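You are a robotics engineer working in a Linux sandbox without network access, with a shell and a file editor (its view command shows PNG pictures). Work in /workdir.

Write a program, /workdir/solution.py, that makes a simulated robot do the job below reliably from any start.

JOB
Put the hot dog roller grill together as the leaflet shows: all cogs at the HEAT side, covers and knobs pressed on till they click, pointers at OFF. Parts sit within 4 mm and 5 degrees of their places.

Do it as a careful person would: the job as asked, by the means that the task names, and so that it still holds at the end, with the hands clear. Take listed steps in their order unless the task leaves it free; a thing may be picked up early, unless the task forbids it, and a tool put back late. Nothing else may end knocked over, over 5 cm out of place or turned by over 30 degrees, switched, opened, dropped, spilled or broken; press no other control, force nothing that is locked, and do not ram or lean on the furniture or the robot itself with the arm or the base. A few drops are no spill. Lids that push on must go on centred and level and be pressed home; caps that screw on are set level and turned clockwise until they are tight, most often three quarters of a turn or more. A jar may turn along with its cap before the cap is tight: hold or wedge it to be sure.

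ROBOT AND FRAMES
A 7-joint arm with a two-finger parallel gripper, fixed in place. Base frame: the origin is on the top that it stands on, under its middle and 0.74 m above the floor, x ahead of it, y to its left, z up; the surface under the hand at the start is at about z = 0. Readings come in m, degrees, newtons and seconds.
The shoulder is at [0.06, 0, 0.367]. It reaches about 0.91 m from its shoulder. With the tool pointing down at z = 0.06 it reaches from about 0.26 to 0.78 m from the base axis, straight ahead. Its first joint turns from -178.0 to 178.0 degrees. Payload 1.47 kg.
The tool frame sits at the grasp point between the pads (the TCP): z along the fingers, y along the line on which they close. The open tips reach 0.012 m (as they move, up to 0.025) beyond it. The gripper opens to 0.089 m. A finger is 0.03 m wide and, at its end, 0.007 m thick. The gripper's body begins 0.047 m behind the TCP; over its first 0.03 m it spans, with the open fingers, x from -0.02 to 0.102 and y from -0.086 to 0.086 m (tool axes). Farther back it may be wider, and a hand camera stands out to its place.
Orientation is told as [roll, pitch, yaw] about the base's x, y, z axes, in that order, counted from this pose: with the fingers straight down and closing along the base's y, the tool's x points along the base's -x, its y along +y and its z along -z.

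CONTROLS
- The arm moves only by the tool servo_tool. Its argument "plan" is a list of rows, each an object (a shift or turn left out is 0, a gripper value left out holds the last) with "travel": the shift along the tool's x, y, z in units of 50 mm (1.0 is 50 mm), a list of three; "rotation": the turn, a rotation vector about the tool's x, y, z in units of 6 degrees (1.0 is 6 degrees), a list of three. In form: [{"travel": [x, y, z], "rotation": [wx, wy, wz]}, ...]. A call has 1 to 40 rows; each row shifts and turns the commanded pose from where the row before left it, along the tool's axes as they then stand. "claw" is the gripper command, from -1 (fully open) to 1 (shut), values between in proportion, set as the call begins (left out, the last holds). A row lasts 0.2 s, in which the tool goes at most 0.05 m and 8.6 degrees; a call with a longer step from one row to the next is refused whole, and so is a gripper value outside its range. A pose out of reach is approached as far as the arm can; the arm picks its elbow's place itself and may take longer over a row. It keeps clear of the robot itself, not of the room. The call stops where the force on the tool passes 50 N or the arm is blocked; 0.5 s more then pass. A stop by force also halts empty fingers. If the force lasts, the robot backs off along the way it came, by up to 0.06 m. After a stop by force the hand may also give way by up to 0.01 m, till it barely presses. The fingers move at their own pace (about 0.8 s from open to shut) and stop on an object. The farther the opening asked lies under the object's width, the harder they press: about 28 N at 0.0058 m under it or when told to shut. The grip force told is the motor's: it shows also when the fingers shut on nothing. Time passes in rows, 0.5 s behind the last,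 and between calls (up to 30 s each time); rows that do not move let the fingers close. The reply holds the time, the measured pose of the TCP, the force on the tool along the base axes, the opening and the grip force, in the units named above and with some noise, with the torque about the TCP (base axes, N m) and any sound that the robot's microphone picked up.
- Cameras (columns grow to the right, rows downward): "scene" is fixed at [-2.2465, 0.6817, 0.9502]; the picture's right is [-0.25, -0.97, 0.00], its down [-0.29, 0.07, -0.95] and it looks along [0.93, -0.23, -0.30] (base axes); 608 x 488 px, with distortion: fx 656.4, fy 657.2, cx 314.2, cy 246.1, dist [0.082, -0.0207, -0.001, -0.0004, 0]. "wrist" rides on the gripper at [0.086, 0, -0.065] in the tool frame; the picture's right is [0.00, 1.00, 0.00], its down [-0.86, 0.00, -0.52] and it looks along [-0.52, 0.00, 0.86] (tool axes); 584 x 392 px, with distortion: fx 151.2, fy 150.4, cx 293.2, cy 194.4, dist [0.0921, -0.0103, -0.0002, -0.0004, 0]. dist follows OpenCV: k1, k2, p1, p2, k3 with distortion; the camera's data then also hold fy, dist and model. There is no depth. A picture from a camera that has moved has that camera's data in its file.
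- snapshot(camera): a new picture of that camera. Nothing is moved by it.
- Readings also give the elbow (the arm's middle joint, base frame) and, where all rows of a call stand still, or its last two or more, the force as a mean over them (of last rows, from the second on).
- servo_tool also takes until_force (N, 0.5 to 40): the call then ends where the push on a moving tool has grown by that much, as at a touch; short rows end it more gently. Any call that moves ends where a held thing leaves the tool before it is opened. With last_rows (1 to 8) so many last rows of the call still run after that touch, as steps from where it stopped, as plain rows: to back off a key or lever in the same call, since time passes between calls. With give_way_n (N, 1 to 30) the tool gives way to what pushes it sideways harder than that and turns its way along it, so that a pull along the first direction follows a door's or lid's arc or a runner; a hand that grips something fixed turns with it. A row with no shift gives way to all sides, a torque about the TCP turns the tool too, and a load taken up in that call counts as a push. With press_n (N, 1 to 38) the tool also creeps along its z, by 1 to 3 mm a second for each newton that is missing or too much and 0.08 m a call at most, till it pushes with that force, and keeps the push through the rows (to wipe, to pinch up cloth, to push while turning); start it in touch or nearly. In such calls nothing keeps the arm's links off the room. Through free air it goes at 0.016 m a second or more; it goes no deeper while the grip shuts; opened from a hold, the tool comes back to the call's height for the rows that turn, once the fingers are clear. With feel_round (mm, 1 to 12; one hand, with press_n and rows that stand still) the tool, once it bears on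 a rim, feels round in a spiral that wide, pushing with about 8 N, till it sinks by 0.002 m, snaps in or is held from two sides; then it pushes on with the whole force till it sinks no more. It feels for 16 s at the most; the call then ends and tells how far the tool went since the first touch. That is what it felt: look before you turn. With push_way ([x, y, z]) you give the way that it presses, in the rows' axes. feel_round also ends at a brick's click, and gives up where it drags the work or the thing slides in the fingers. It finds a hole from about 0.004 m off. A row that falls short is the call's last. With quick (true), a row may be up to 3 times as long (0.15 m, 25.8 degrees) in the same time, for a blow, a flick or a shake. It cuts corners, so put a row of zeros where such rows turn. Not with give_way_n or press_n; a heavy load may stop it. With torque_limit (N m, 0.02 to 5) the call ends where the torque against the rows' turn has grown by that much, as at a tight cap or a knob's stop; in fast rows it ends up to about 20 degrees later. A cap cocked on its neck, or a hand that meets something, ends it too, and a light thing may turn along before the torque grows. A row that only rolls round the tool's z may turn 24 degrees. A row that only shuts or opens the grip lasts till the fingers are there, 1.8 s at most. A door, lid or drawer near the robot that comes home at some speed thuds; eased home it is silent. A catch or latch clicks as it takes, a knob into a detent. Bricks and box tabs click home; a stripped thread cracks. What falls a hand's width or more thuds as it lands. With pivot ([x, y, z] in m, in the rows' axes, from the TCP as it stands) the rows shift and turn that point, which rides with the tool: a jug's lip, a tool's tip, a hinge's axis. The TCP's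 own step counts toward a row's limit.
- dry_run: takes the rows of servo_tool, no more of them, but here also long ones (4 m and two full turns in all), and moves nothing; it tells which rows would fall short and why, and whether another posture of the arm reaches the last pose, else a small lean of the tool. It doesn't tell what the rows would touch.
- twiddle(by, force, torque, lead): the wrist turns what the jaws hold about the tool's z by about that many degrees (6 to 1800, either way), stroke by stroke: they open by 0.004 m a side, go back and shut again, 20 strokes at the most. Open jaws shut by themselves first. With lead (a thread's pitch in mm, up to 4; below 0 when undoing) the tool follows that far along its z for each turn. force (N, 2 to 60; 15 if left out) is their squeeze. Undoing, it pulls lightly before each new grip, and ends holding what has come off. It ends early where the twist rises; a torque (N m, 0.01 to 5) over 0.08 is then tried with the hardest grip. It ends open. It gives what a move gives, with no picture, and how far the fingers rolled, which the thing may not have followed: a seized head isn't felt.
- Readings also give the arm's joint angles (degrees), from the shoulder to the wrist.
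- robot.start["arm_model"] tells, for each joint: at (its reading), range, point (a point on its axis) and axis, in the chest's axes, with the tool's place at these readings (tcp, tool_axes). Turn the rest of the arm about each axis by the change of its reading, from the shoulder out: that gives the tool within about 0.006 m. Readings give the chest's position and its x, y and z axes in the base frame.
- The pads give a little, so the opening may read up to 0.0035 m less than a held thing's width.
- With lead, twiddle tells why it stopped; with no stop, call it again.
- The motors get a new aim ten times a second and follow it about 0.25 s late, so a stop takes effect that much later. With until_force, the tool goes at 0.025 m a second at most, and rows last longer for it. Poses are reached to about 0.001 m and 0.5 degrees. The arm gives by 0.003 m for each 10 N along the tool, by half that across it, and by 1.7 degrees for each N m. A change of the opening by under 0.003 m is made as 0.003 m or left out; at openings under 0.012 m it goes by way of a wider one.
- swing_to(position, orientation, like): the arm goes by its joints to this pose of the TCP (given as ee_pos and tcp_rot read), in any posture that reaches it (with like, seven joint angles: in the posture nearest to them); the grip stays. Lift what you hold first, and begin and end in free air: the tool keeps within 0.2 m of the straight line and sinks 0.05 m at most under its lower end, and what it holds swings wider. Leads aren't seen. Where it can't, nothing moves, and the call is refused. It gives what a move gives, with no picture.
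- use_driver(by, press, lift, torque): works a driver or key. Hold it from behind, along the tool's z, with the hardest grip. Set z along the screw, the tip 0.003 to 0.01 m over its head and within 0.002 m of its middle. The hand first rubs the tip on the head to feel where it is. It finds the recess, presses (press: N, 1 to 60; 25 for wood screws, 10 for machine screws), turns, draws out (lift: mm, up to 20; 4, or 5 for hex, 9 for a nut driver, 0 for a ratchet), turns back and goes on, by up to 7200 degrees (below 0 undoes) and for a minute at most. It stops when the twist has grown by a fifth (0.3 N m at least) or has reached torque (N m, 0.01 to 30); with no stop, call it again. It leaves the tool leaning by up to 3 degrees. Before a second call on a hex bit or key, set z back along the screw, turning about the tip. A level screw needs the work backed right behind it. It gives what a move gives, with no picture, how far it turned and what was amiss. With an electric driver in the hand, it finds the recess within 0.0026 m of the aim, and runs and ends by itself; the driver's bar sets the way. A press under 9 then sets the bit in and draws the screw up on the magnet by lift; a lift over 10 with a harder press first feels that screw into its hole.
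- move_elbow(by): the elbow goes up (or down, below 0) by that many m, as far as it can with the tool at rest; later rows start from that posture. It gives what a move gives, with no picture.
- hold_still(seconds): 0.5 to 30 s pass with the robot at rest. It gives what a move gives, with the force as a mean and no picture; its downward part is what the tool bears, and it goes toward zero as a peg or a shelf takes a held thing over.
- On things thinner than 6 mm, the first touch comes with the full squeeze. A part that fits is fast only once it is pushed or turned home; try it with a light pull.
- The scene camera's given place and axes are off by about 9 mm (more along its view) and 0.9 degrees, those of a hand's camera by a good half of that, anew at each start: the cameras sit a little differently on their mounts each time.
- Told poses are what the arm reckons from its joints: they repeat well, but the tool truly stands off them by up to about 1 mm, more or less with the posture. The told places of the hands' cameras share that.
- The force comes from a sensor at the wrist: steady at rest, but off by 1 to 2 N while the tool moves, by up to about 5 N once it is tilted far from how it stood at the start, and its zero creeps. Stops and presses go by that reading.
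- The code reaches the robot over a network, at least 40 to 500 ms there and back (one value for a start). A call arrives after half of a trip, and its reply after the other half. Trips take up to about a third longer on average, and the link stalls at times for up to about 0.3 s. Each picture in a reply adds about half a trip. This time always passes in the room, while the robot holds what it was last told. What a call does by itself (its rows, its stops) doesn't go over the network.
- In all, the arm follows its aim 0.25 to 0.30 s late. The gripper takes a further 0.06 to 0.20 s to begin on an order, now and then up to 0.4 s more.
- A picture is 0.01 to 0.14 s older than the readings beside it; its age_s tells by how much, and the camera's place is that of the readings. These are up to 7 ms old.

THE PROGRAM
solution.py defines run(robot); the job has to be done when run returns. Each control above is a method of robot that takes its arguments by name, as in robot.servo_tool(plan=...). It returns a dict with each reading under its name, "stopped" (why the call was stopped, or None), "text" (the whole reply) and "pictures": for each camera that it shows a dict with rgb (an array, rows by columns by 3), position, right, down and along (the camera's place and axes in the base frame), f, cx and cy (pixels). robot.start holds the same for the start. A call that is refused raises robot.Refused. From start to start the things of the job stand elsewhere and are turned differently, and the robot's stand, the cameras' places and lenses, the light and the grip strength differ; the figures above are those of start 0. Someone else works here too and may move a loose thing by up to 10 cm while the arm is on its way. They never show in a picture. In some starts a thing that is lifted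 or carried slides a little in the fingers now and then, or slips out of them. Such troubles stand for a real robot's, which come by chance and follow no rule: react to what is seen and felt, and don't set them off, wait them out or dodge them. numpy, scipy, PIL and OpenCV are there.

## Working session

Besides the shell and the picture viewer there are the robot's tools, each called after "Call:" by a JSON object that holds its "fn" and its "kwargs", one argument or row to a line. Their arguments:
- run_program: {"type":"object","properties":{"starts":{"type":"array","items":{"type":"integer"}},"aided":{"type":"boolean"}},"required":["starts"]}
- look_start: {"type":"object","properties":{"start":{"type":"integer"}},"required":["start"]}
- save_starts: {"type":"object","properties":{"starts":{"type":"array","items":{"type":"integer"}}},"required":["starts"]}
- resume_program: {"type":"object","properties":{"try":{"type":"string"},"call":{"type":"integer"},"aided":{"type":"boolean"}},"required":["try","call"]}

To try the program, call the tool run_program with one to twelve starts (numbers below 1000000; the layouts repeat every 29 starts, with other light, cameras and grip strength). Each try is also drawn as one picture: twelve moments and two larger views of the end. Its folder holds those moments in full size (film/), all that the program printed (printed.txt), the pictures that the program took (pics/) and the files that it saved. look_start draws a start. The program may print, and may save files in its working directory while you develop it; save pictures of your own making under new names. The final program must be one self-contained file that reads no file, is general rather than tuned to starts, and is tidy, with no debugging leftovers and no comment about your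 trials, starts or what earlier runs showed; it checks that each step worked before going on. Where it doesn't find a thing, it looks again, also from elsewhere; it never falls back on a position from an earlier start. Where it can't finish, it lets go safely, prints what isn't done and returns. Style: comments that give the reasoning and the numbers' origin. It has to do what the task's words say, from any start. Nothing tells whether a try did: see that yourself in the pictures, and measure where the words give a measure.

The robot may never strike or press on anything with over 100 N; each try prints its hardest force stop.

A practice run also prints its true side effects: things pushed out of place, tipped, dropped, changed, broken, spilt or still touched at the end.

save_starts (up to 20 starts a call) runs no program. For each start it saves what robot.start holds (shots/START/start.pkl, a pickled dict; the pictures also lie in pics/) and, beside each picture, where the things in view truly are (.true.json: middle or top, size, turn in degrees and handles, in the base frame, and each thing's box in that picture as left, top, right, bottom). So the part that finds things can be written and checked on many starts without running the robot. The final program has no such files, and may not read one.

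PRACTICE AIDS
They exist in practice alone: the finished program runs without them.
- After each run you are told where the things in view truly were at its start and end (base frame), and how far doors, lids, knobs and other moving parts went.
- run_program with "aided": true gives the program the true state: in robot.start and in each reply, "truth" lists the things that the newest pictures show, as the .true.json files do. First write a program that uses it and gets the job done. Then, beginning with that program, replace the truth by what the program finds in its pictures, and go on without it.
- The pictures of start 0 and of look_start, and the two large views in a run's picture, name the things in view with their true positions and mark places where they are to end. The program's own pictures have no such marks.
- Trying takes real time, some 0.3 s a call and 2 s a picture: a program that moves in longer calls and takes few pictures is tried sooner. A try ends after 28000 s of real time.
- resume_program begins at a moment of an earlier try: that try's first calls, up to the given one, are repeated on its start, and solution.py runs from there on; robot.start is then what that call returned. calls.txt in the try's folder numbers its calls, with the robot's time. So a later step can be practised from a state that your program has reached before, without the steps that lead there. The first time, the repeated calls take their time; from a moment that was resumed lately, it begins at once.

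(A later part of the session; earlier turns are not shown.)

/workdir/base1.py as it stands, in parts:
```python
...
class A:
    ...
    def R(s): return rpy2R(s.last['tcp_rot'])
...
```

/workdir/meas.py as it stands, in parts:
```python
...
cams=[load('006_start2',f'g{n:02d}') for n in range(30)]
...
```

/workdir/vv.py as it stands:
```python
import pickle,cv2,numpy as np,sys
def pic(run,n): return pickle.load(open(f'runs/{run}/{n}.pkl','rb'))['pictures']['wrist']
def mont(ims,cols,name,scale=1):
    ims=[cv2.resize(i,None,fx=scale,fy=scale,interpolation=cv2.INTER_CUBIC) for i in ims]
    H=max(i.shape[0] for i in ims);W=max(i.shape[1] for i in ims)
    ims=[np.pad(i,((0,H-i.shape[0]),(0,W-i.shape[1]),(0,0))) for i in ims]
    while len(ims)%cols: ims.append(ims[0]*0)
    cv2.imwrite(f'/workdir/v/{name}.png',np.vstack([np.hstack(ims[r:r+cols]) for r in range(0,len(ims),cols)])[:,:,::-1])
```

View /workdir/v/a.png

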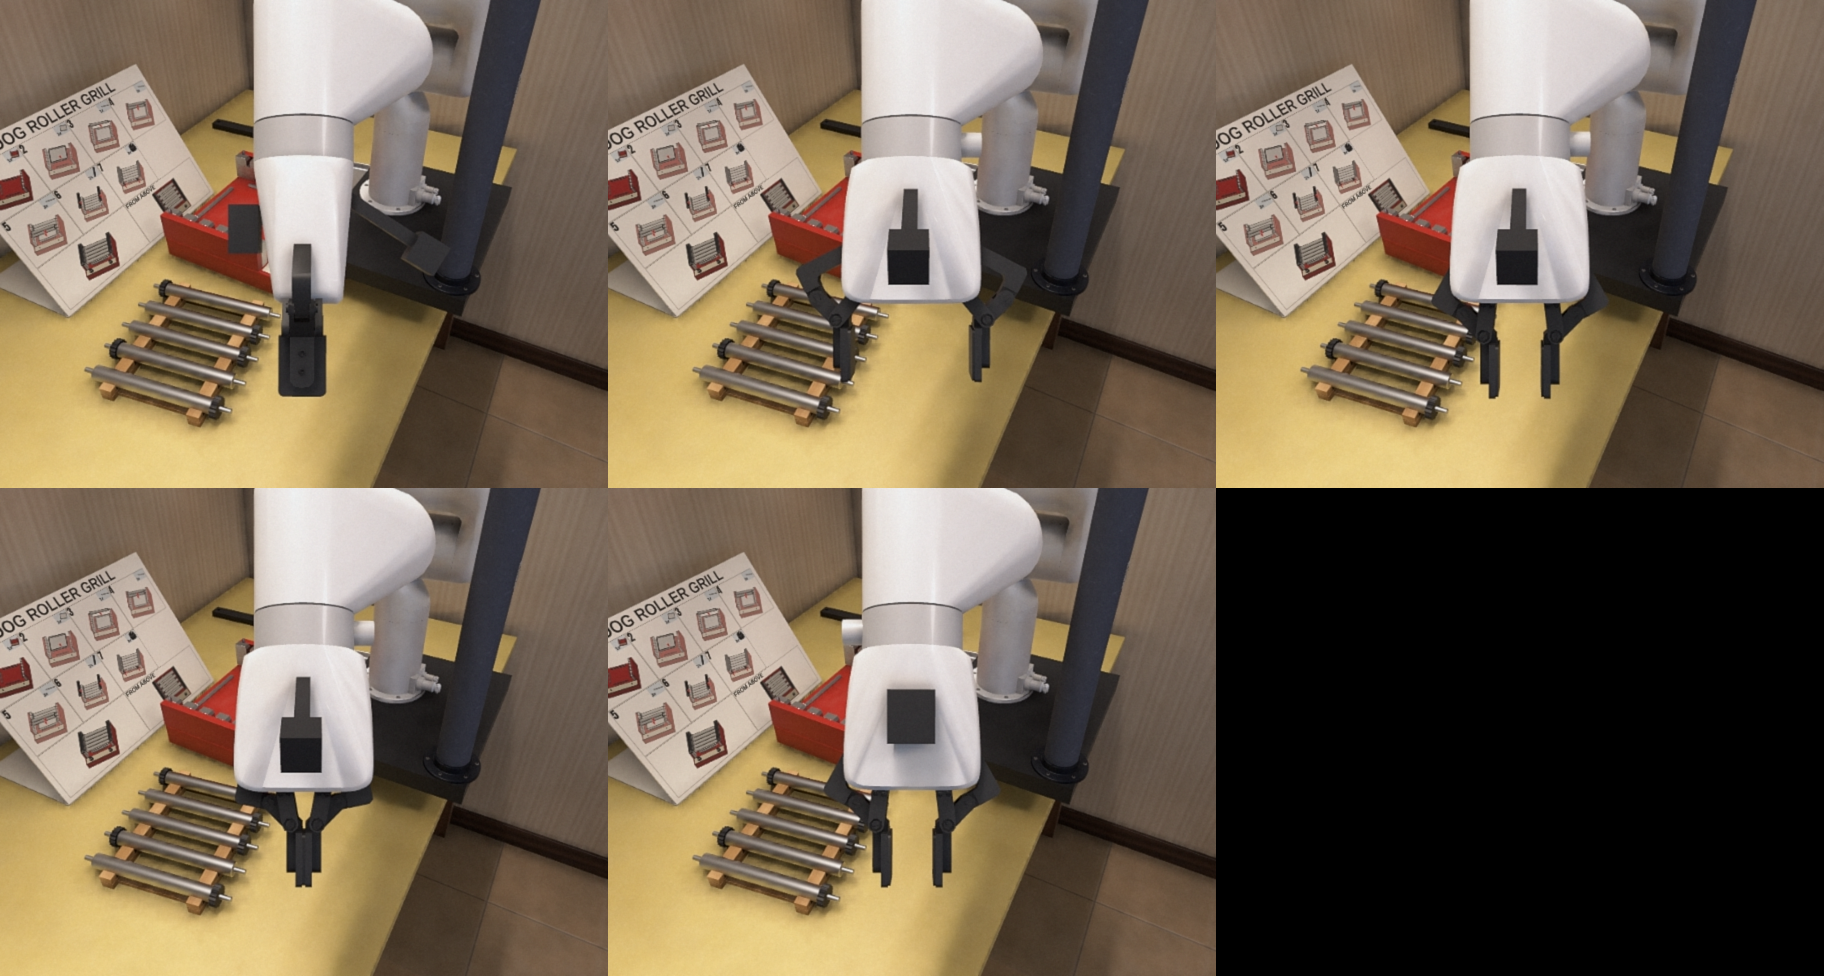

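View /workdir/v/b.png

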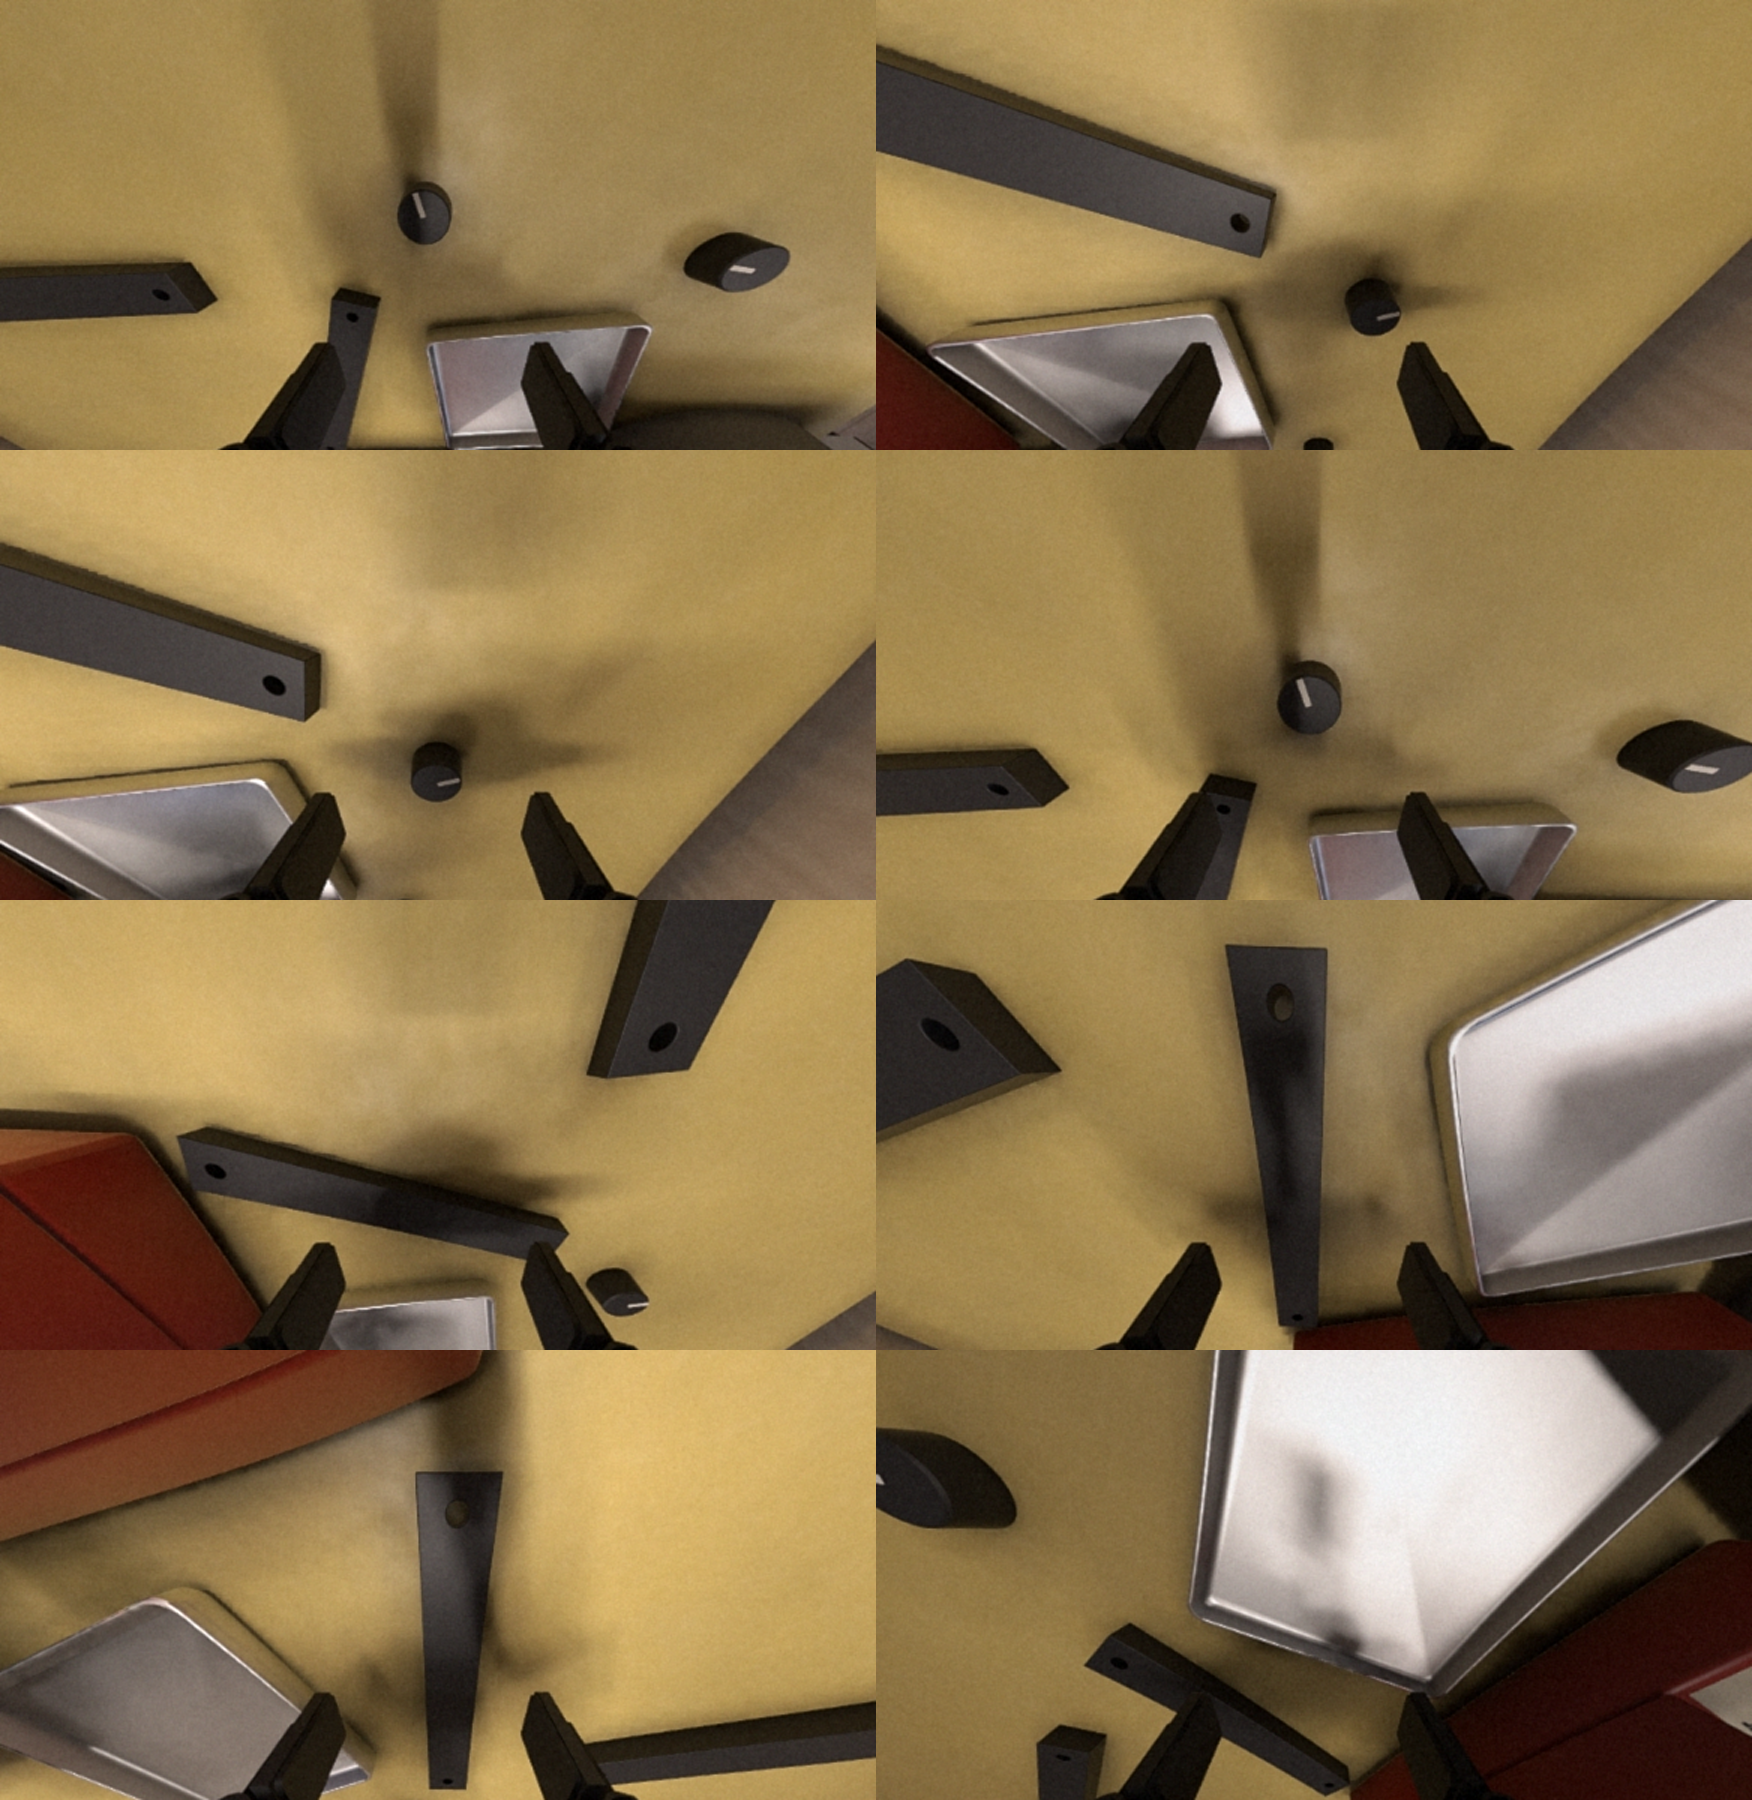

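```bash
cd /workdir; cat solution.py | sed -n 1,200p | tail -60; ls runs runs/008_start12; cat runs/008_start12/printed.txt | head -60; cat shots/12/pics/000_scene.true.json
```

```text
            t0=s.last['time_s']
            r=s.r.swing_to(position=[float(x) for x in p],orientation=[float(x) for x in R2rpy(R)],like=[float(x) for x in q])
            s.last=r
            print('swing',np.round(p,3),R2rpy(R).round(0),np.round(q),round(e,4),'->',r['ee_pos'],r['tcp_rot'],r['joint angles'],r['stopped'],round(r['time_s']-t0,1))
            return r
        except s.r.Refused as e: print('refused',np.round(p,3),R2rpy(R).round(0),np.round(q),e)
    def hold(s,t=0.5):
        s.last=s.r.hold_still(seconds=t); return s.last
class Kin:
    def __init__(s,start):
        m=start['arm_model']
        C=np.array(start['chest axes']).T; c=np.array(start['chest position'])
        s.at=np.array(m['at']); s.lim=np.array(m['range'])
        s.pt=np.array(m['point'])@C.T+c; s.ax=np.array(m['axis'])@C.T; s.ax/=np.linalg.norm(s.ax,axis=1)[:,None]
        s.tcp=C@m['tcp']+c; s.Rt=C@np.array(m['tool_axes']).T
        s.K=np.array([np.cross(np.eye(3),a) for a in s.ax]); s.K2=s.K@s.K
    def fk(s,q):
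        d=np.radians(np.asarray(q)-s.at); R=np.eye(3); t=np.zeros(3); P=np.zeros((7,3)); Ax=np.zeros((7,3))
        Rs=np.eye(3)+np.sin(d)[:,None,None]*s.K+(1-np.cos(d))[:,None,None]*s.K2
        for i in range(7):
            P[i]=R@s.pt[i]+t; Ax[i]=R@s.ax[i]
            R=R@Rs[i]; t=P[i]-R@s.pt[i]
        return R@s.tcp+t,R@s.Rt,P,Ax
    def ik(s,p,R,seed,pull=0.3,n=60):
        q=np.array(seed,float)
        for i in range(n):
            a,B,P,Ax=s.fk(q)
            e=np.r_[p-a,0.3*Rot.from_matrix(R@B.T).as_rotvec()]
            J=np.vstack([np.cross(Ax,a-P).T,0.3*Ax.T])
            Ji=J.T@np.linalg.inv(J@J.T+1e-5*np.eye(6))
            dq=np.degrees(Ji@e)
            if i<n-10: dq+=pull*(np.eye(7)-Ji@J)@(seed-q)
            q=np.clip(q+dq*min(1,15/np.abs(dq).max()),s.lim[:,0]+2,s.lim[:,1]-2)
        return q,np.linalg.norm(e)
def run(robot):
    a=A(robot); a.k=Kin(robot.start)
    c=robot.start['pictures']['scene']
    al=c['along']; P=c['position']+al*0.42
    print(P)
    a.swing([0.2,0.4,0.4],tool(-110))
    z=c['down']
    for i,(x,cl) in enumerate([(c['right'],-1),(-al,-1),(-al,0.3),(-al,1),(al,0.3)]):
        R=np.array([x,np.cross(z,x),z]).T
        if a.swing(P+z*0.1,R):
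            a.go(P+z*0.1,R,claw=cl,rest=6); a.snap(f'h{i}','scene'); a.snap(f'w{i}')
    a.go(a.p,a.R,claw=-1,rest=5)
    a.swing([0.2,0.35,0.35],tool(-110))
    a.swing([0.38,0.0,0.33],tool(180))
    for i,(p,y) in enumerate([([0.36,0.12,0.3],200),([0.36,0.12,0.2],110),([0.36,0.12,0.2],-70),([0.40,0.12,0.2],50)]):
        a.swing(p,tool(y)); a.hold(); a.snap(f'g{i}')
    a.swing([0.38,0.0,0.25],tool(180))
    for z in [0.3,0.2,0.15]:
        for r in [0.3,0.28,0.26,0.24,0.22]:
            if not a.swing([0.06+r,0,z],tool(180)): break
        a.swing([0.38,0.0,0.25],tool(180))
    a.swing([0.33,-0.2,0.2],tool(150)); a.hold(); a.snap('s0')
    T=a.r.snapshot(camera='wrist')['truth']; print(T)
    a.swing([0.28,-0.24,0.12],tool(150))
    for i,(p,y) in enumerate([([0.28,-0.24,0.08],90),([0.28,-0.26,0.06],180),([0.285,-0.297,0.05],180),([0.285,-0.25,0.05],90),([0.36,-0.16,0.06],180),([0.36,-0.13,0.05],73),([0.36,-0.13,0.05],253),([0.29,-0.13,0.06],30)]):
        a.go(p,tool(y)); a.snap(f'p{i}')
runs:
002_start1
004_start4
005_start2
006_start2
007_start9
008_start12

runs/008_start12:
calls.txt
film
film.png
g0.pkl
g1.pkl
g2.pkl
g3.pkl
h0.pkl
h1.pkl
h2.pkl
h3.pkl
h4.pkl
p0.pkl
p1.pkl
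p2.pkl
p3.pkl
p4.pkl
p5.pkl
p6.pkl
p7.pkl
pics
printed.txt
s0.pkl
solution.py
w0.pkl
w1.pkl
w2.pkl
w3.pkl
w4.pkl
[-0.039646  0.552028  0.43945 ]
swing [0.2 0.4 0.4] [   0.    0. -110.] [ 71. -11.  -0. 116.   0.  74.   1.] 0.0 -> [0.2004, 0.4, 0.3995] [0.1, 0.1, -110.1] [70.1, -10.7, 0.6, 116.5, 0.0, 74.2, 0.7] None 3.5
swing [-0.068  0.609  0.362] [39. -0. 27.] [  95.    8.    6.  118.   29.   19. -130.] 0.0 -> [-0.0678, 0.6084, 0.3618] [39.2, -0.1, 26.7] [91.0, 7.6, 10.7, 117.9, 27.4, 18.4, -128.9] None 3.6
go [-0.0681  0.6085  0.362 ] [39.2 -0.  26.8] -> [-0.0677, 0.6085, 0.3623] [39.3, -0.1, 26.7] None [91.0, 7.6, 10.7, 117.9, 27.3, 18.4, -128.8] [-0.2, 0.0, -0.2] 0.0888
swing [-0.068  0.609  0.362] [  0.  39. -63.] [ 95.   8.   6. 118.  29.  19. -40.] 0.0 -> [-0.0679, 0.6087, 0.3619] [-0.2, 39.4, -63.5] [97.0, 7.6, 4.6, 117.7, 29.7, 18.7, -40.4] None 3.5
go [-0.0681  0.6085  0.362 ] [  0.   39.2 -63.2] -> [-0.0679, 0.6088, 0.3619] [-0.1, 39.4, -63.4] None [97.0, 7.6, 4.6, 117.7, 29.7, 18.7, -40.5] [0.0, 0.0, -0.2] 0.0888
swing [-0.068  0.609  0.362] [  0.  39. -63.] [ 95.   8.   6. 118.  29.  19. -40.] 0.0 -> [-0.0679, 0.6088, 0.3619] [-0.1, 39.4, -63.4] [97.0, 7.6, 4.6, 117.7, 29.7, 18.7, -40.5] None 1.8
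go [-0.0681  0.6085  0.362 ] [  0.   39.2 -63.2] -> [-0.0679, 0.6082, 0.3622] [0.0, 39.0, -63.4] None [97.1, 7.5, 4.4, 117.6, 28.6, 19.1, -39.5] [0.4, 0.1, -0.4] 0.0312
swing [-0.068  0.609  0.362] [  0.  39. -63.] [ 95.   8.   6. 118.  29.  19. -40.] 0.0 -> [-0.0679, 0.6082, 0.3622] [0.0, 39.0, -63.4] [97.1, 7.5, 4.4, 117.6, 28.6, 19.1, -39.5] None 1.9
go [-0.0681  0.6085  0.362 ] [  0.   39.2 -63.2] -> [-0.0685, 0.609, 0.3621] [0.0, 39.5, -63.4] None [97.0, 7.6, 4.7, 117.8, 29.6, 18.5, -40.4] [0.1, 0.1, -0.2] 0.0
swing [-0.068  0.609  0.362] [ -0. -39. 117.] [ 95.   8.   6. 118.  29.  19. 140.] 0.0 -> [-0.0683, 0.6083, 0.3615] [-0.1, -39.4, 116.7] [96.5, 7.5, 5.2, 117.9, 29.3, 18.4, 139.8] None 5.3
go [-0.0681  0.6085  0.362 ] [ -0.  -39.2 116.8] -> [-0.0683, 0.6086, 0.3619] [-0.1, -38.9, 116.8] None [96.6, 7.6, 4.9, 117.5, 28.2, 19.1, 140.8] [0.0, 0.0, -0.3] 0.0307
go [-0.0683  0.6086  0.3619] [-1.000e-01 -3.890e+01  1.168e+02] -> [-0.0681, 0.6086, 0.3629] [-0.1, -38.9, 116.8] None [96.7, 7.5, 4.9, 117.5, 28.0, 19.2, 140.9] [0.0, 0.1, -0.3] 0.0883
swing [0.2  0.35 0.35] [   0.    0. -110.] [ 68. -19.  -0. 132.  -0.  67.  -2.] 0.0 -> [0.1998, 0.35, 0.3496] [-0.1, 0.1, -109.8] [68.3, -18.8, -0.1, 132.2, 0.0, 66.5, -2.0] None 3.7
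swing [0.38 0.   0.33] [  0.   0. 180.] [ -0. -30.  -0. 144.  -0.  66.  -0.] 0.0 -> [0.3802, -0.0001, 0.3305] [-0.2, 0.0, 179.9] [0.2, -29.8, -0.3, 144.1, 0.1, 65.7, -0.1] None 2.5
swing [0.36 0.12 0.3 ] [   0.    0. -160.] [ 22. -27.  -0. 147.  -0.  60.   2.] 0.0 -> [0.3597, 0.1206, 0.2997] [0.0, -0.1, -160.0] [21.2, -27.4, 0.6, 147.5, 0.4, 60.0, 1.5] None 1.4
swing [0.36 0.12 0.2 ] [  0.   0. 110.] [ 22. -16.  -0. 157.  -0.  39.  92.] 0.0 -> [0.3599, 0.1205, 0.2002] [-0.1, -0.1, 109.8] [20.1, -16.0, 1.8, 156.7, 0.9, 39.1, 91.3] None 3.1
swing [0.36 0.12 0.2 ] [  0.   0. -70.] [ 22. -16.  -0. 157.  -0.  39. -88.] 0.0 -> [0.3601, 0.1202, 0.1999] [0.1, 0.0, -70.0] [23.2, -15.8, -1.5, 156.7, -0.7, 39.1, -87.7] None 4.9
swing [0.4  0.12 0.2 ] [ 0.  0. 50.] [ 19.  -8.  -0. 149.  -0.  39. 149.] 0.0 -> [0.3998, 0.1204, 0.2003] [-0.1, -0.2, 50.1] [16.7, -8.6, 2.9, 149.6, 0.7, 38.7, 148.9] None 6.2
swing [0.38 0.   0.25] [  0.   0. 180.] [ -0. -23.  -0. 153.  -0.  50.  -0.] 0.0 -> [0.3798, -0.0002, 0.2499] [-0.2, -0.1, -179.9] [0.7, -23.4, -0.9, 153.3, -0.1, 50.3, -0.1] None 4.4
swing [0.36 0.   0.3 ] [  0.   0. 180.] [ -0. -33.  -0. 151.  -0.  62.  -0.] 0.0 -> [0.3605, 0.0004, 0.3003] [0.0, 0.0, -179.9] [0.6, -32.6, -0.5, 151.1, -0.3, 61.5, 0.3] None 1.3
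swing [0.34 0.   0.3 ] [  0.   0. 180.] [ -0. -38.  -0. 154.  -0.  63.  -0.] 0.0 -> [0.34, -0.0004, 0.2997] [0.0, -0.1, -180.0] [0.5, -37.5, -0.5, 154.2, -0.4, 63.3, 0.2] None 1.1
swing [0.32 0.   0.3 ] [  0.   0. 180.] [ -0. -43.  -0. 157.  -0.  66.  -0.] 0.0 -> [0.3202, 0.0001, 0.3003] [0.0, 0.0, -179.9] [0.6, -42.6, -0.4, 157.0, -0.4, 65.6, 0.3] None 1.1
swing [0.3 0.  0.3] [  0.   0. 180.] [ -0. -48.  -0. 160.  -0.  68.  -0.] 0.0 -> [0.3001, -0.0002, 0.3002] [0.0, 0.0, -180.0] [0.5, -48.0, -0.5, 159.8, -0.4, 68.2, 0.3] None 1.1
swing [0.28 0.   0.3 ] [  0.   0. 180.] [ -0. -54.  -0. 162.  -0.  71.  -0.] 0.0 -> [0.2802, 0.0005, 0.3001] [0.0, 0.0, -179.9] [0.5, -53.7, -0.3, 162.3, -0.3, 71.4, 0.4] None 1.2
swing [0.38 0.   0.25] [  0.   0. 180.] [ -0. -23.  -0. 153.  -0.  50.  -0.] 0.0 -> [0.3805, -0.0, 0.2496] [0.0, -0.3, -180.0] [0.6, -23.1, -0.6, 153.0, -0.3, 50.4, 0.2] None 1.6
swing [0.36 0.   0.2 ] [  0.   0. 180.] [ -0. -21.  -0. 161.  -0.  40.  -0.] 0.0 -> [0.3598, 0.0003, 0.1997] [0.0, -0.2, -179.9] [0.6, -20.7, -0.6, 160.8, -0.3, 40.1, 0.2] None 1.2
swing [0.34 0.   0.2 ] [  0.   0. 180.] [ -0. -26.  -0. 165.  -0.  41.  -0.] 0.0 -> [0.3401, -0.0001, 0.2] [0.0, 0.0, -179.9] [0.5, -25.7, -0.6, 164.6, -0.4, 41.2, 0.2] None 1.1
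swing [0.32 0.   0.2 ] [  0.   0. 180.] [ -0. -31.  -0. 168.  -0.  43.  -0.] 0.0 -> [0.3198, 0.0003, 0.1999] [0.0, -0.1, -179.9] [0.5, -30.9, -0.5, 168.1, -0.4, 42.9, 0.3] None 1.1
swing [0.3 0.  0.2] [  0.   0. 180.] [ -0. -37.  -0. 172.  -0.  45.  -0.] 0.0 -> [0.2999, 0.0, 0.1999] [0.0, -0.1, -180.0] [0.4, -36.9, -0.5, 171.6, -0.5, 45.4, 0.3] None 1.1
swing [0.28 0.   0.2 ] [  0.   0. 180.] [ -0. -44.  -0. 175.  -0.  49.  -0.] 0.0 -> [0.2798, -0.0002, 0.1999] [0.0, 0.0, -179.9] [0.3, -43.6, -0.6, 175.0, -0.5, 48.6, 0.2] None 1.2
swing [0.38 0.   0.25] [  0.   0. 180.] [ -0. -23.  -0. 153.  -0.  50.  -0.] 0.0 -> [0.3804, 0.0, 0.2498] [0.0, -0.2, -179.9] [0.6, -23.1, -0.6, 153.0, -0.3, 50.4, 0.2] None 1.5
swing [0.36 0.   0.15] [  0.   0. 180.] [ -0. -11.  -0. 163.  -0.  28.  -0.] 0.0 -> [0.3601, -0.0002, 0.15] [0.0, -0.3, -179.9] [0.6, -10.6, -0.6, 163.0, -0.2, 27.9, 0.1] None 1.4
swing [0.34 0.   0.15] [  0.   0. 180.] [ -0. -15.  -0. 167.  -0.  28.  -0.] 0.0 -> [0.3398, 0.0002, 0.1496] [0.0, -0.1, -180.0] [0.5, -14.8, -0.6, 167.0, -0.3, 27.8, 0.2] None 1.2
swing [0.32 0.   0.15] [  0.   0. 180.] [ -0. -19.  -0. 171.  -0.  28.  -0.] 0.0 -> [0.32, 0.0002, 0.1497] [0.0, -0.1, -179.9] [0.5, -19.2, -0.6, 170.8, -0.4, 28.5, 0.2] None 1.1
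swing [0.3  0.   0.15] [  0.   0. 180.] [ -0. -24.  -0. 175.  -0.  30.  -0.] 0.0 -> [0.2998, -0.0005, 0.1502] [0.0, 0.0, -179.9] [0.3, -24.5, -0.6, 174.6, -0.5, 29.9, 0.1] None 1.1
swing [0.28 0.   0.15] [  0.   0. 180.] [ -0. -30.  -0. 178.  -0.  32.  -0.] 0.0 -> [0.2801, -0.0002, 0.15] [0.0, -0.1, -179.9] [0.3, -30.3, -0.5, 178.4, -0.5, 32.0, 0.2] None 1.2
swing [0.38 0.   0.25] [  0.   0. 180.] [ -0. -23.  -0. 153.  -0.  50.  -0.] 0.0 -> [0.3796, 0.0002, 0.2499] [0.0, -0.2, -179.9] [0.5, -23.4, -0.5, 153.2, -0.3, 50.4, 0.2] None 1.5
swing [ 0.33 -0.2   0.2 ] [  0.   0. 150.] [-37. -13.  -0. 154.  -0.  39.  -7.] 0.0 -> [0.3298, -0.2008, 0.1997] [-0.1, -0.2, 150.1] [-35.4, -12.9, -1.3, 154.0, -0.4, 39.1, -6.5] None 1.9
[{'name': 'roller grill', 'centre': [0.28, 0.117, 0.055], 'size': [0.27, 0.268, 0.109], 'yaw': -91.0, 'tilt': 0, 'foot_top_z': [0.0, 0.109]}, {'name': 'drip pan', 'centre': [0.2, -0.135, 0.009], 'size': [0.16, 0.16, 0.018], 'yaw': 97.0, 'tilt': 0, 'foot_top_z': [0.0, 0.018]}, {'name': 'roller', 'centre': [0.226, 0.512, 0.024], 'size': [0.238, 0.032, 0.032], 'yaw': 8.0, 'tilt': 3, 'foot_top_z': [0.007, 0.04]}, {'name': 'roller', 'centre': [0.233, 0.464, 0.024], 'size': [0.238, 0.032, 0.032], 'yaw': -172.0, 'tilt': 3, 'foot_top_z': [0.007, 0.04]}, {'name': 'roller', 'centre': [0.239, 0.419, 0.024], 'size': [0.238, 0.032, 0.032], 'yaw': 8.0, 'tilt': 3, 'foot_top_z': [0.007, 0.04]}, {'name': 'roller', 'centre': [0.246, 0.372, 0.024], 'size': [0.238, 0.032, 0.032], 'yaw': 8.0, 'tilt': 3, 'foot_top_z': [0.007, 0.04]}, {'name': 'roller', 'centre': [0.253, 0.325, 0.024], 'size': [0.238, 0.032, 0.032], 'yaw': -172.0, 'tilt': 3, 'foot_top_z': [0.007, 0.04]}, {'name': 'bearing cover', 'centre': [0.367, -0.14, 0.008], 'size': [0.03, 0.208, 0.016], 'yaw': -17.0, 'tilt':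 0, 'foot_top_z': [0.0, 0.016]}, {'name': 'control knob', 'centre': [0.103, -0.264, 0.01], 'size': [0.032, 0.032, 0.02], 'yaw': -101.0, 'tilt': 0, 'foot_top_z': [0.0, 0.02]}, {'name': 'bearing cover', 'centre': [0.54, -0.243, 0.008], 'size': [0.03, 0.208, 0.016], 'yaw': 93.0, 'tilt': 0, 'foot_top_z': [0.0, 0.016]}, {'name': 'control knob', 'centre': [0.285, -0.297, 0.01], 'size': [0.032, 0.032, 0.02], 'yaw': -163.0, 'tilt': 0, 'foot_top_z': [0.0, 0.02]}]
swing [ 0.28 -0.24  0.12] [  0.   0. 150.] [-47.   1.  -0. 159.   0.  21. -18.] 0.0 -> [0.2802, -0.2398, 0.12] [-0.1, -0.2, 150.2] [-39.6, 0.7, -7.8, 158.4, 0.4, 21.1, -17.9] None 2.2
go [ 0.28 -0.24  0.08] [ 0.  0. 90.] -> [0.2805, -0.2403, 0.0801] [0.0, 0.0, 89.9] None [-33.8, 10.5, -11.4, 157.7, 9.7, 12.2, 35.5] [0.3, 0.0, 0.1] 0.0883
go [ 0.28 -0.26  0.06] [  0.   0. 180.] -> [0.28, -0.2599, 0.0591] [0.3, 0.1, 179.8] None [-56.1, 16.8, 4.4, 154.4, -9.3, 8.6, -42.6] [0.3, 0.0, -0.1] 0.0883
go [ 0.285 -0.297  0.05 ] [  0.   0. 180.] -> [0.2842, -0.297, 0.0506] [-0.2, -0.2, -179.7] None [-59.3, 21.8, 4.6, 147.4, -9.1, 11.1, -46.4] [0.3, -0.1, -0.2] 0.0883
go [ 0.285 -0.25   0.05 ] [ 0.  0. 90.] -> [0.2855, -0.2497, 0.0495] [-0.4, -0.1, 90.0] None [-35.1, 19.3, -7.8, 153.9, 23.3, 7.4, 24.3] [0.1, -0.1, 0.0] 0.0883
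go [ 0.36 -0.16  0.06] [  0.   0. 180.] -> [0.3602, -0.1604, 0.0594] [0.3, -0.3, 179.7] None [-32.1, 16.7, 2.6, 154.2, -7.1, 9.2, -22.2] [0.3, -0.1, 0.0] 0.0883
go [ 0.36 -0.13  0.05] [ 0.  0. 73.] -> [0.3601, -0.13, 0.0496] [-0.3, -0.2, 73.4] None [-8.0, 18.7, -9.2, 155.4, 28.3, 6.6, 61.9] [0.2, -0.1, -0.1] 0.0883
go [ 0.36 -0.13  0.05] [   0.    0. -107.] -> [0.3602, -0.1293, 0.0489] [-0.1, 0.0, -107.2] None [-45.0, 19.5, 13.9, 154.4, -34.8, 8.2, -70.1] [0.2, 0.0, -0.2] 0.0883
go [ 0.29 -0.13  0.06] [ 0.  0. 30.] -> [0.2897, -0.131, 0.0612] [0.1, 0.0, 30.2] None [-1.3, 11.1, -16.8, 166.0, 42.6, 4.8, 89.5] [0.2, -0.1, 0.0] 0.0883
{"time_s": 0.0, "things": [{"name": "roller grill", "centre": [0.28, 0.117, 0.055], "size": [0.27, 0.268, 0.109], "yaw": -91.0, "tilt": 0, "foot_top_z": [0.0, 0.109], "box": [160, 150, 343, 300]}, {"name": "drip pan", "centre": [0.2, -0.135, 0.009], "size": [0.16, 0.16, 0.018], "yaw": 97.0, "tilt": 0, "foot_top_z": [0.0, 0.018], "box": [320, 157, 370, 201]}, {"name": "roller", "centre": [0.226, 0.512, 0.024], "size": [0.238, 0.032, 0.032], "yaw": 8.0, "tilt": 3, "foot_top_z": [0.007, 0.04], "box": [83, 363, 233, 422]}, {"name": "roller", "centre": [0.233, 0.464, 0.024], "size": [0.238, 0.032, 0.032], "yaw": -172.0, "tilt": 3, "foot_top_z": [0.007, 0.04], "box": [104, 337, 247, 390]}, {"name": "roller", "centre": [0.239, 0.419, 0.024], "size": [0.238, 0.032, 0.032], "yaw": 8.0, "tilt": 3, "foot_top_z": [0.007, 0.04], "box": [121, 319, 259, 369]}, {"name": "roller", "centre": [0.246, 0.372, 0.024], "size": [0.238, 0.032, 0.032], "yaw": 8.0, "tilt": 3, "foot_top_z": [0.007, 0.04], "box": [138, 300, 270, 346]}, {"name": "roller", "centre": [0.253, 0.325, 0.024], "size": [0.238, 0.032, 0.032], "yaw": -172.0, "tilt": 3, "foot_top_z": [0.007, 0.04], "box":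 [153, 279, 281, 321]}, {"name": "bearing cover", "centre": [0.367, -0.14, 0.008], "size": [0.03, 0.208, 0.016], "yaw": -17.0, "tilt": 0, "foot_top_z": [0.0, 0.016], "box": [283, 145, 323, 167]}, {"name": "bearing cover", "centre": [0.54, -0.243, 0.008], "size": [0.03, 0.208, 0.016], "yaw": 93.0, "tilt": 0, "foot_top_z": [0.0, 0.016], "box": [227, 120, 287, 144]}, {"name": "control knob", "centre": [0.285, -0.297, 0.01], "size": [0.032, 0.032, 0.02], "yaw": -163.0, "tilt": 0, "foot_top_z": [0.0, 0.02], "box": [340, 137, 352, 150]}, {"name": "drying cradle", "centre": [0.24, 0.418, 0.012], "size": [0.236, 0.16, 0.024], "yaw": -82.0, "tilt": 0, "foot_top_z": [0.0, 0.024], "box": [98, 282, 264, 429]}, {"name": "grill leaflet", "centre": [0.559, 0.241, 0.133], "size": [0.42, 0.193, 0.265], "yaw": -90.0, "tilt": 0, "foot_top_z": [0.0, 0.265], "box": [-3, 61, 214, 319]}]}
```

View /workdir/start0/pics/000_wrist.png

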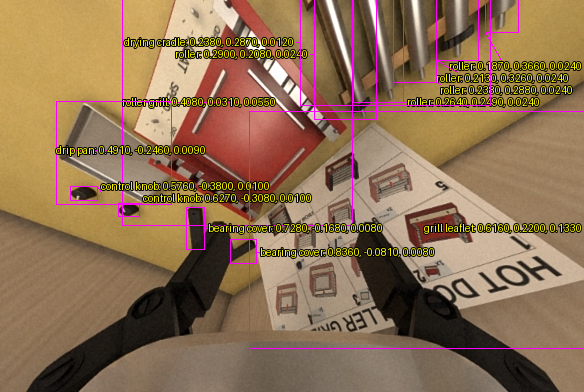

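```bash
cd /workdir; cat > t1.py <<'E'
from meas import *
for i,c in enumerate(cams):
    print(i,((c.c-G)@RG*1000).round(0),np.round(c.R[:,2]@RG,2))
mont([cams[i].rgb[:300] for i in (0,2,5,9,11,14,17,20,26)],3,'a',1.1)
E
python3 t1.py; cat ba0.py
```

```text
0 [  6.  -8. 365.] [-0.   -0.52 -0.86]
1 [  6.  -7. 309.] [ 0.   -0.19 -0.98]
2 [ -8.  -5. 365.] [-0.51  0.   -0.86]
3 [ -8.  -6. 309.] [-0.19 -0.01 -0.98]
4 [  7.   5. 366.] [ 0.51 -0.   -0.86]
5 [  6.   6. 309.] [ 0.19  0.   -0.98]
6 [  7.   6. 216.] [ 0.52 -0.   -0.86]
7 [  5.  -6. 216.] [-0.   -0.51 -0.86]
8 [ -8.  -5. 216.] [-0.51 -0.   -0.86]
9 [-81. -80. 203.] [-0.14 -0.5  -0.86]
10 [-105.   -6.  202.] [ 0.   -0.51 -0.86]
11 [-105.  103.  201.] [ 0.   -0.51 -0.86]
12 [-44.  74. 201.] [ 0.   -0.51 -0.86]
13 [-45. -86. 201.] [-0.   -0.52 -0.85]
14 [ 55. -88. 201.] [-0.   -0.51 -0.86]
15 [ 115. -107.  201.] [ 0.01 -0.52 -0.86]
16 [115.  -7. 201.] [-0.   -0.52 -0.86]
17 [116. 102. 202.] [ 0.   -0.51 -0.86]
18 [ 56.  73. 201.] [ 0.   -0.52 -0.86]
19 [ 24.  74. 201.] [-0.52 -0.   -0.86]
20 [ 23.  -6. 201.] [-0.52 -0.   -0.86]
21 [ 22. -85. 200.] [-0.52 -0.   -0.86]
22 [-24. -75. 201.] [ 0.51  0.   -0.86]
23 [-23.   6. 201.] [ 0.51  0.   -0.86]
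24 [-24.  86. 201.] [ 0.52 -0.   -0.85]
25 [  5. -25. 206.] [ 0.52  0.   -0.86]
26 [ -6. -52. 206.] [-0.    0.51 -0.86]
27 [  -7. -154.  205.] [-0.    0.51 -0.86]
28 [ -86. -152.  206.] [-0.    0.51 -0.86]
29 [  73. -153.  207.] [-0.    0.51 -0.86]
from geo import *
from vv import mont
from scipy.optimize import least_squares
cams=[load('006_start2',f'g{n:02d}') for n in range(30)]
G=np.array([0.45,-0.018,0]); RG=Rz(-50)
res=0.0005
def orth(c,z): return c.ortho(G+RG@[-0.15,-0.05,z],RG[:,0],-RG[:,1],0.3,0.11,res)
def P(uv,z): return G+RG@[-0.15+(uv[0]+.5)*res,-0.05-(uv[1]+.5)*res,z]
h=np.zeros(6); z=0.04
cen=np.array([[113,51],[217,96],[364,96],[473,51]],float); half=[(26,12),(50,18),(56,18),(26,12)]
for it in range(5):
    for c in cams: c.set(h)
    O=[cv2.cvtColor(orth(c,z),cv2.COLOR_RGB2GRAY).astype(np.float32) for c in cams]
    if it: cen=np.array([[((X[k]-G)@RG)[0]+0.15,-0.05-((X[k]-G)@RG)[1]] for k in range(4)])/res-.5
    obs=[]
    for k in range(4):
        T=cv2.getRectSubPix(O[13],(2*half[k][0]+1,2*half[k][1]+1),tuple(cen[k]))
        for i,o in enumerate(O):
            S=45 if it==0 else 8
            W=cv2.getRectSubPix(o,(2*half[k][0]+1+2*S,2*half[k][1]+1+2*S),tuple(cen[k]))
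            m=cv2.matchTemplate(W,T,cv2.TM_CCOEFF_NORMED); _,v,_,(x,y)=cv2.minMaxLoc(m)
            if v<0.8 or x in (0,2*S) or y in (0,2*S): continue
            dx=(m[y,x-1]-m[y,x+1])/2/(m[y,x-1]+m[y,x+1]-2*v); dy=(m[y-1,x]-m[y+1,x])/2/(m[y-1,x]+m[y+1,x]-2*v)
            obs.append((i,k,cams[i].proj(P(cen[k]+[x-S+dx,y-S+dy],z)[None])[0]))
    X=np.array([P(c,z) for c in cen])
    def f(v):
        for c in cams: c.set(v[:6])
        Q=np.c_[v[7:].reshape(4,2),np.full(4,v[6])]
        return np.concatenate([cams[i].proj(Q[k][None])[0]-u for i,k,u in obs])
    r=least_squares(f,np.r_[h,z,X[:,:2].ravel()],loss='soft_l1',f_scale=0.5,x_scale=0.001)
    h=r.x[:6]; z=r.x[6]; X=np.c_[r.x[7:].reshape(4,2),np.full(4,z)]
    print(len(obs),(h[:3]*1000).round(2),np.degrees(h[3:]).round(2),z,np.sqrt(np.mean(r.fun**2)),((X-G)@RG*1000).round(1).tolist())
e=r.fun.reshape(-1,2)
for i in range(30):
    m=[j for j,o in enumerate(obs) if o[0]==i]
    if m: print(i,len(m),e[m].mean(0).round(2), cams[i].info['last']['joint angles'])
np.save('h2.npy',h)
```

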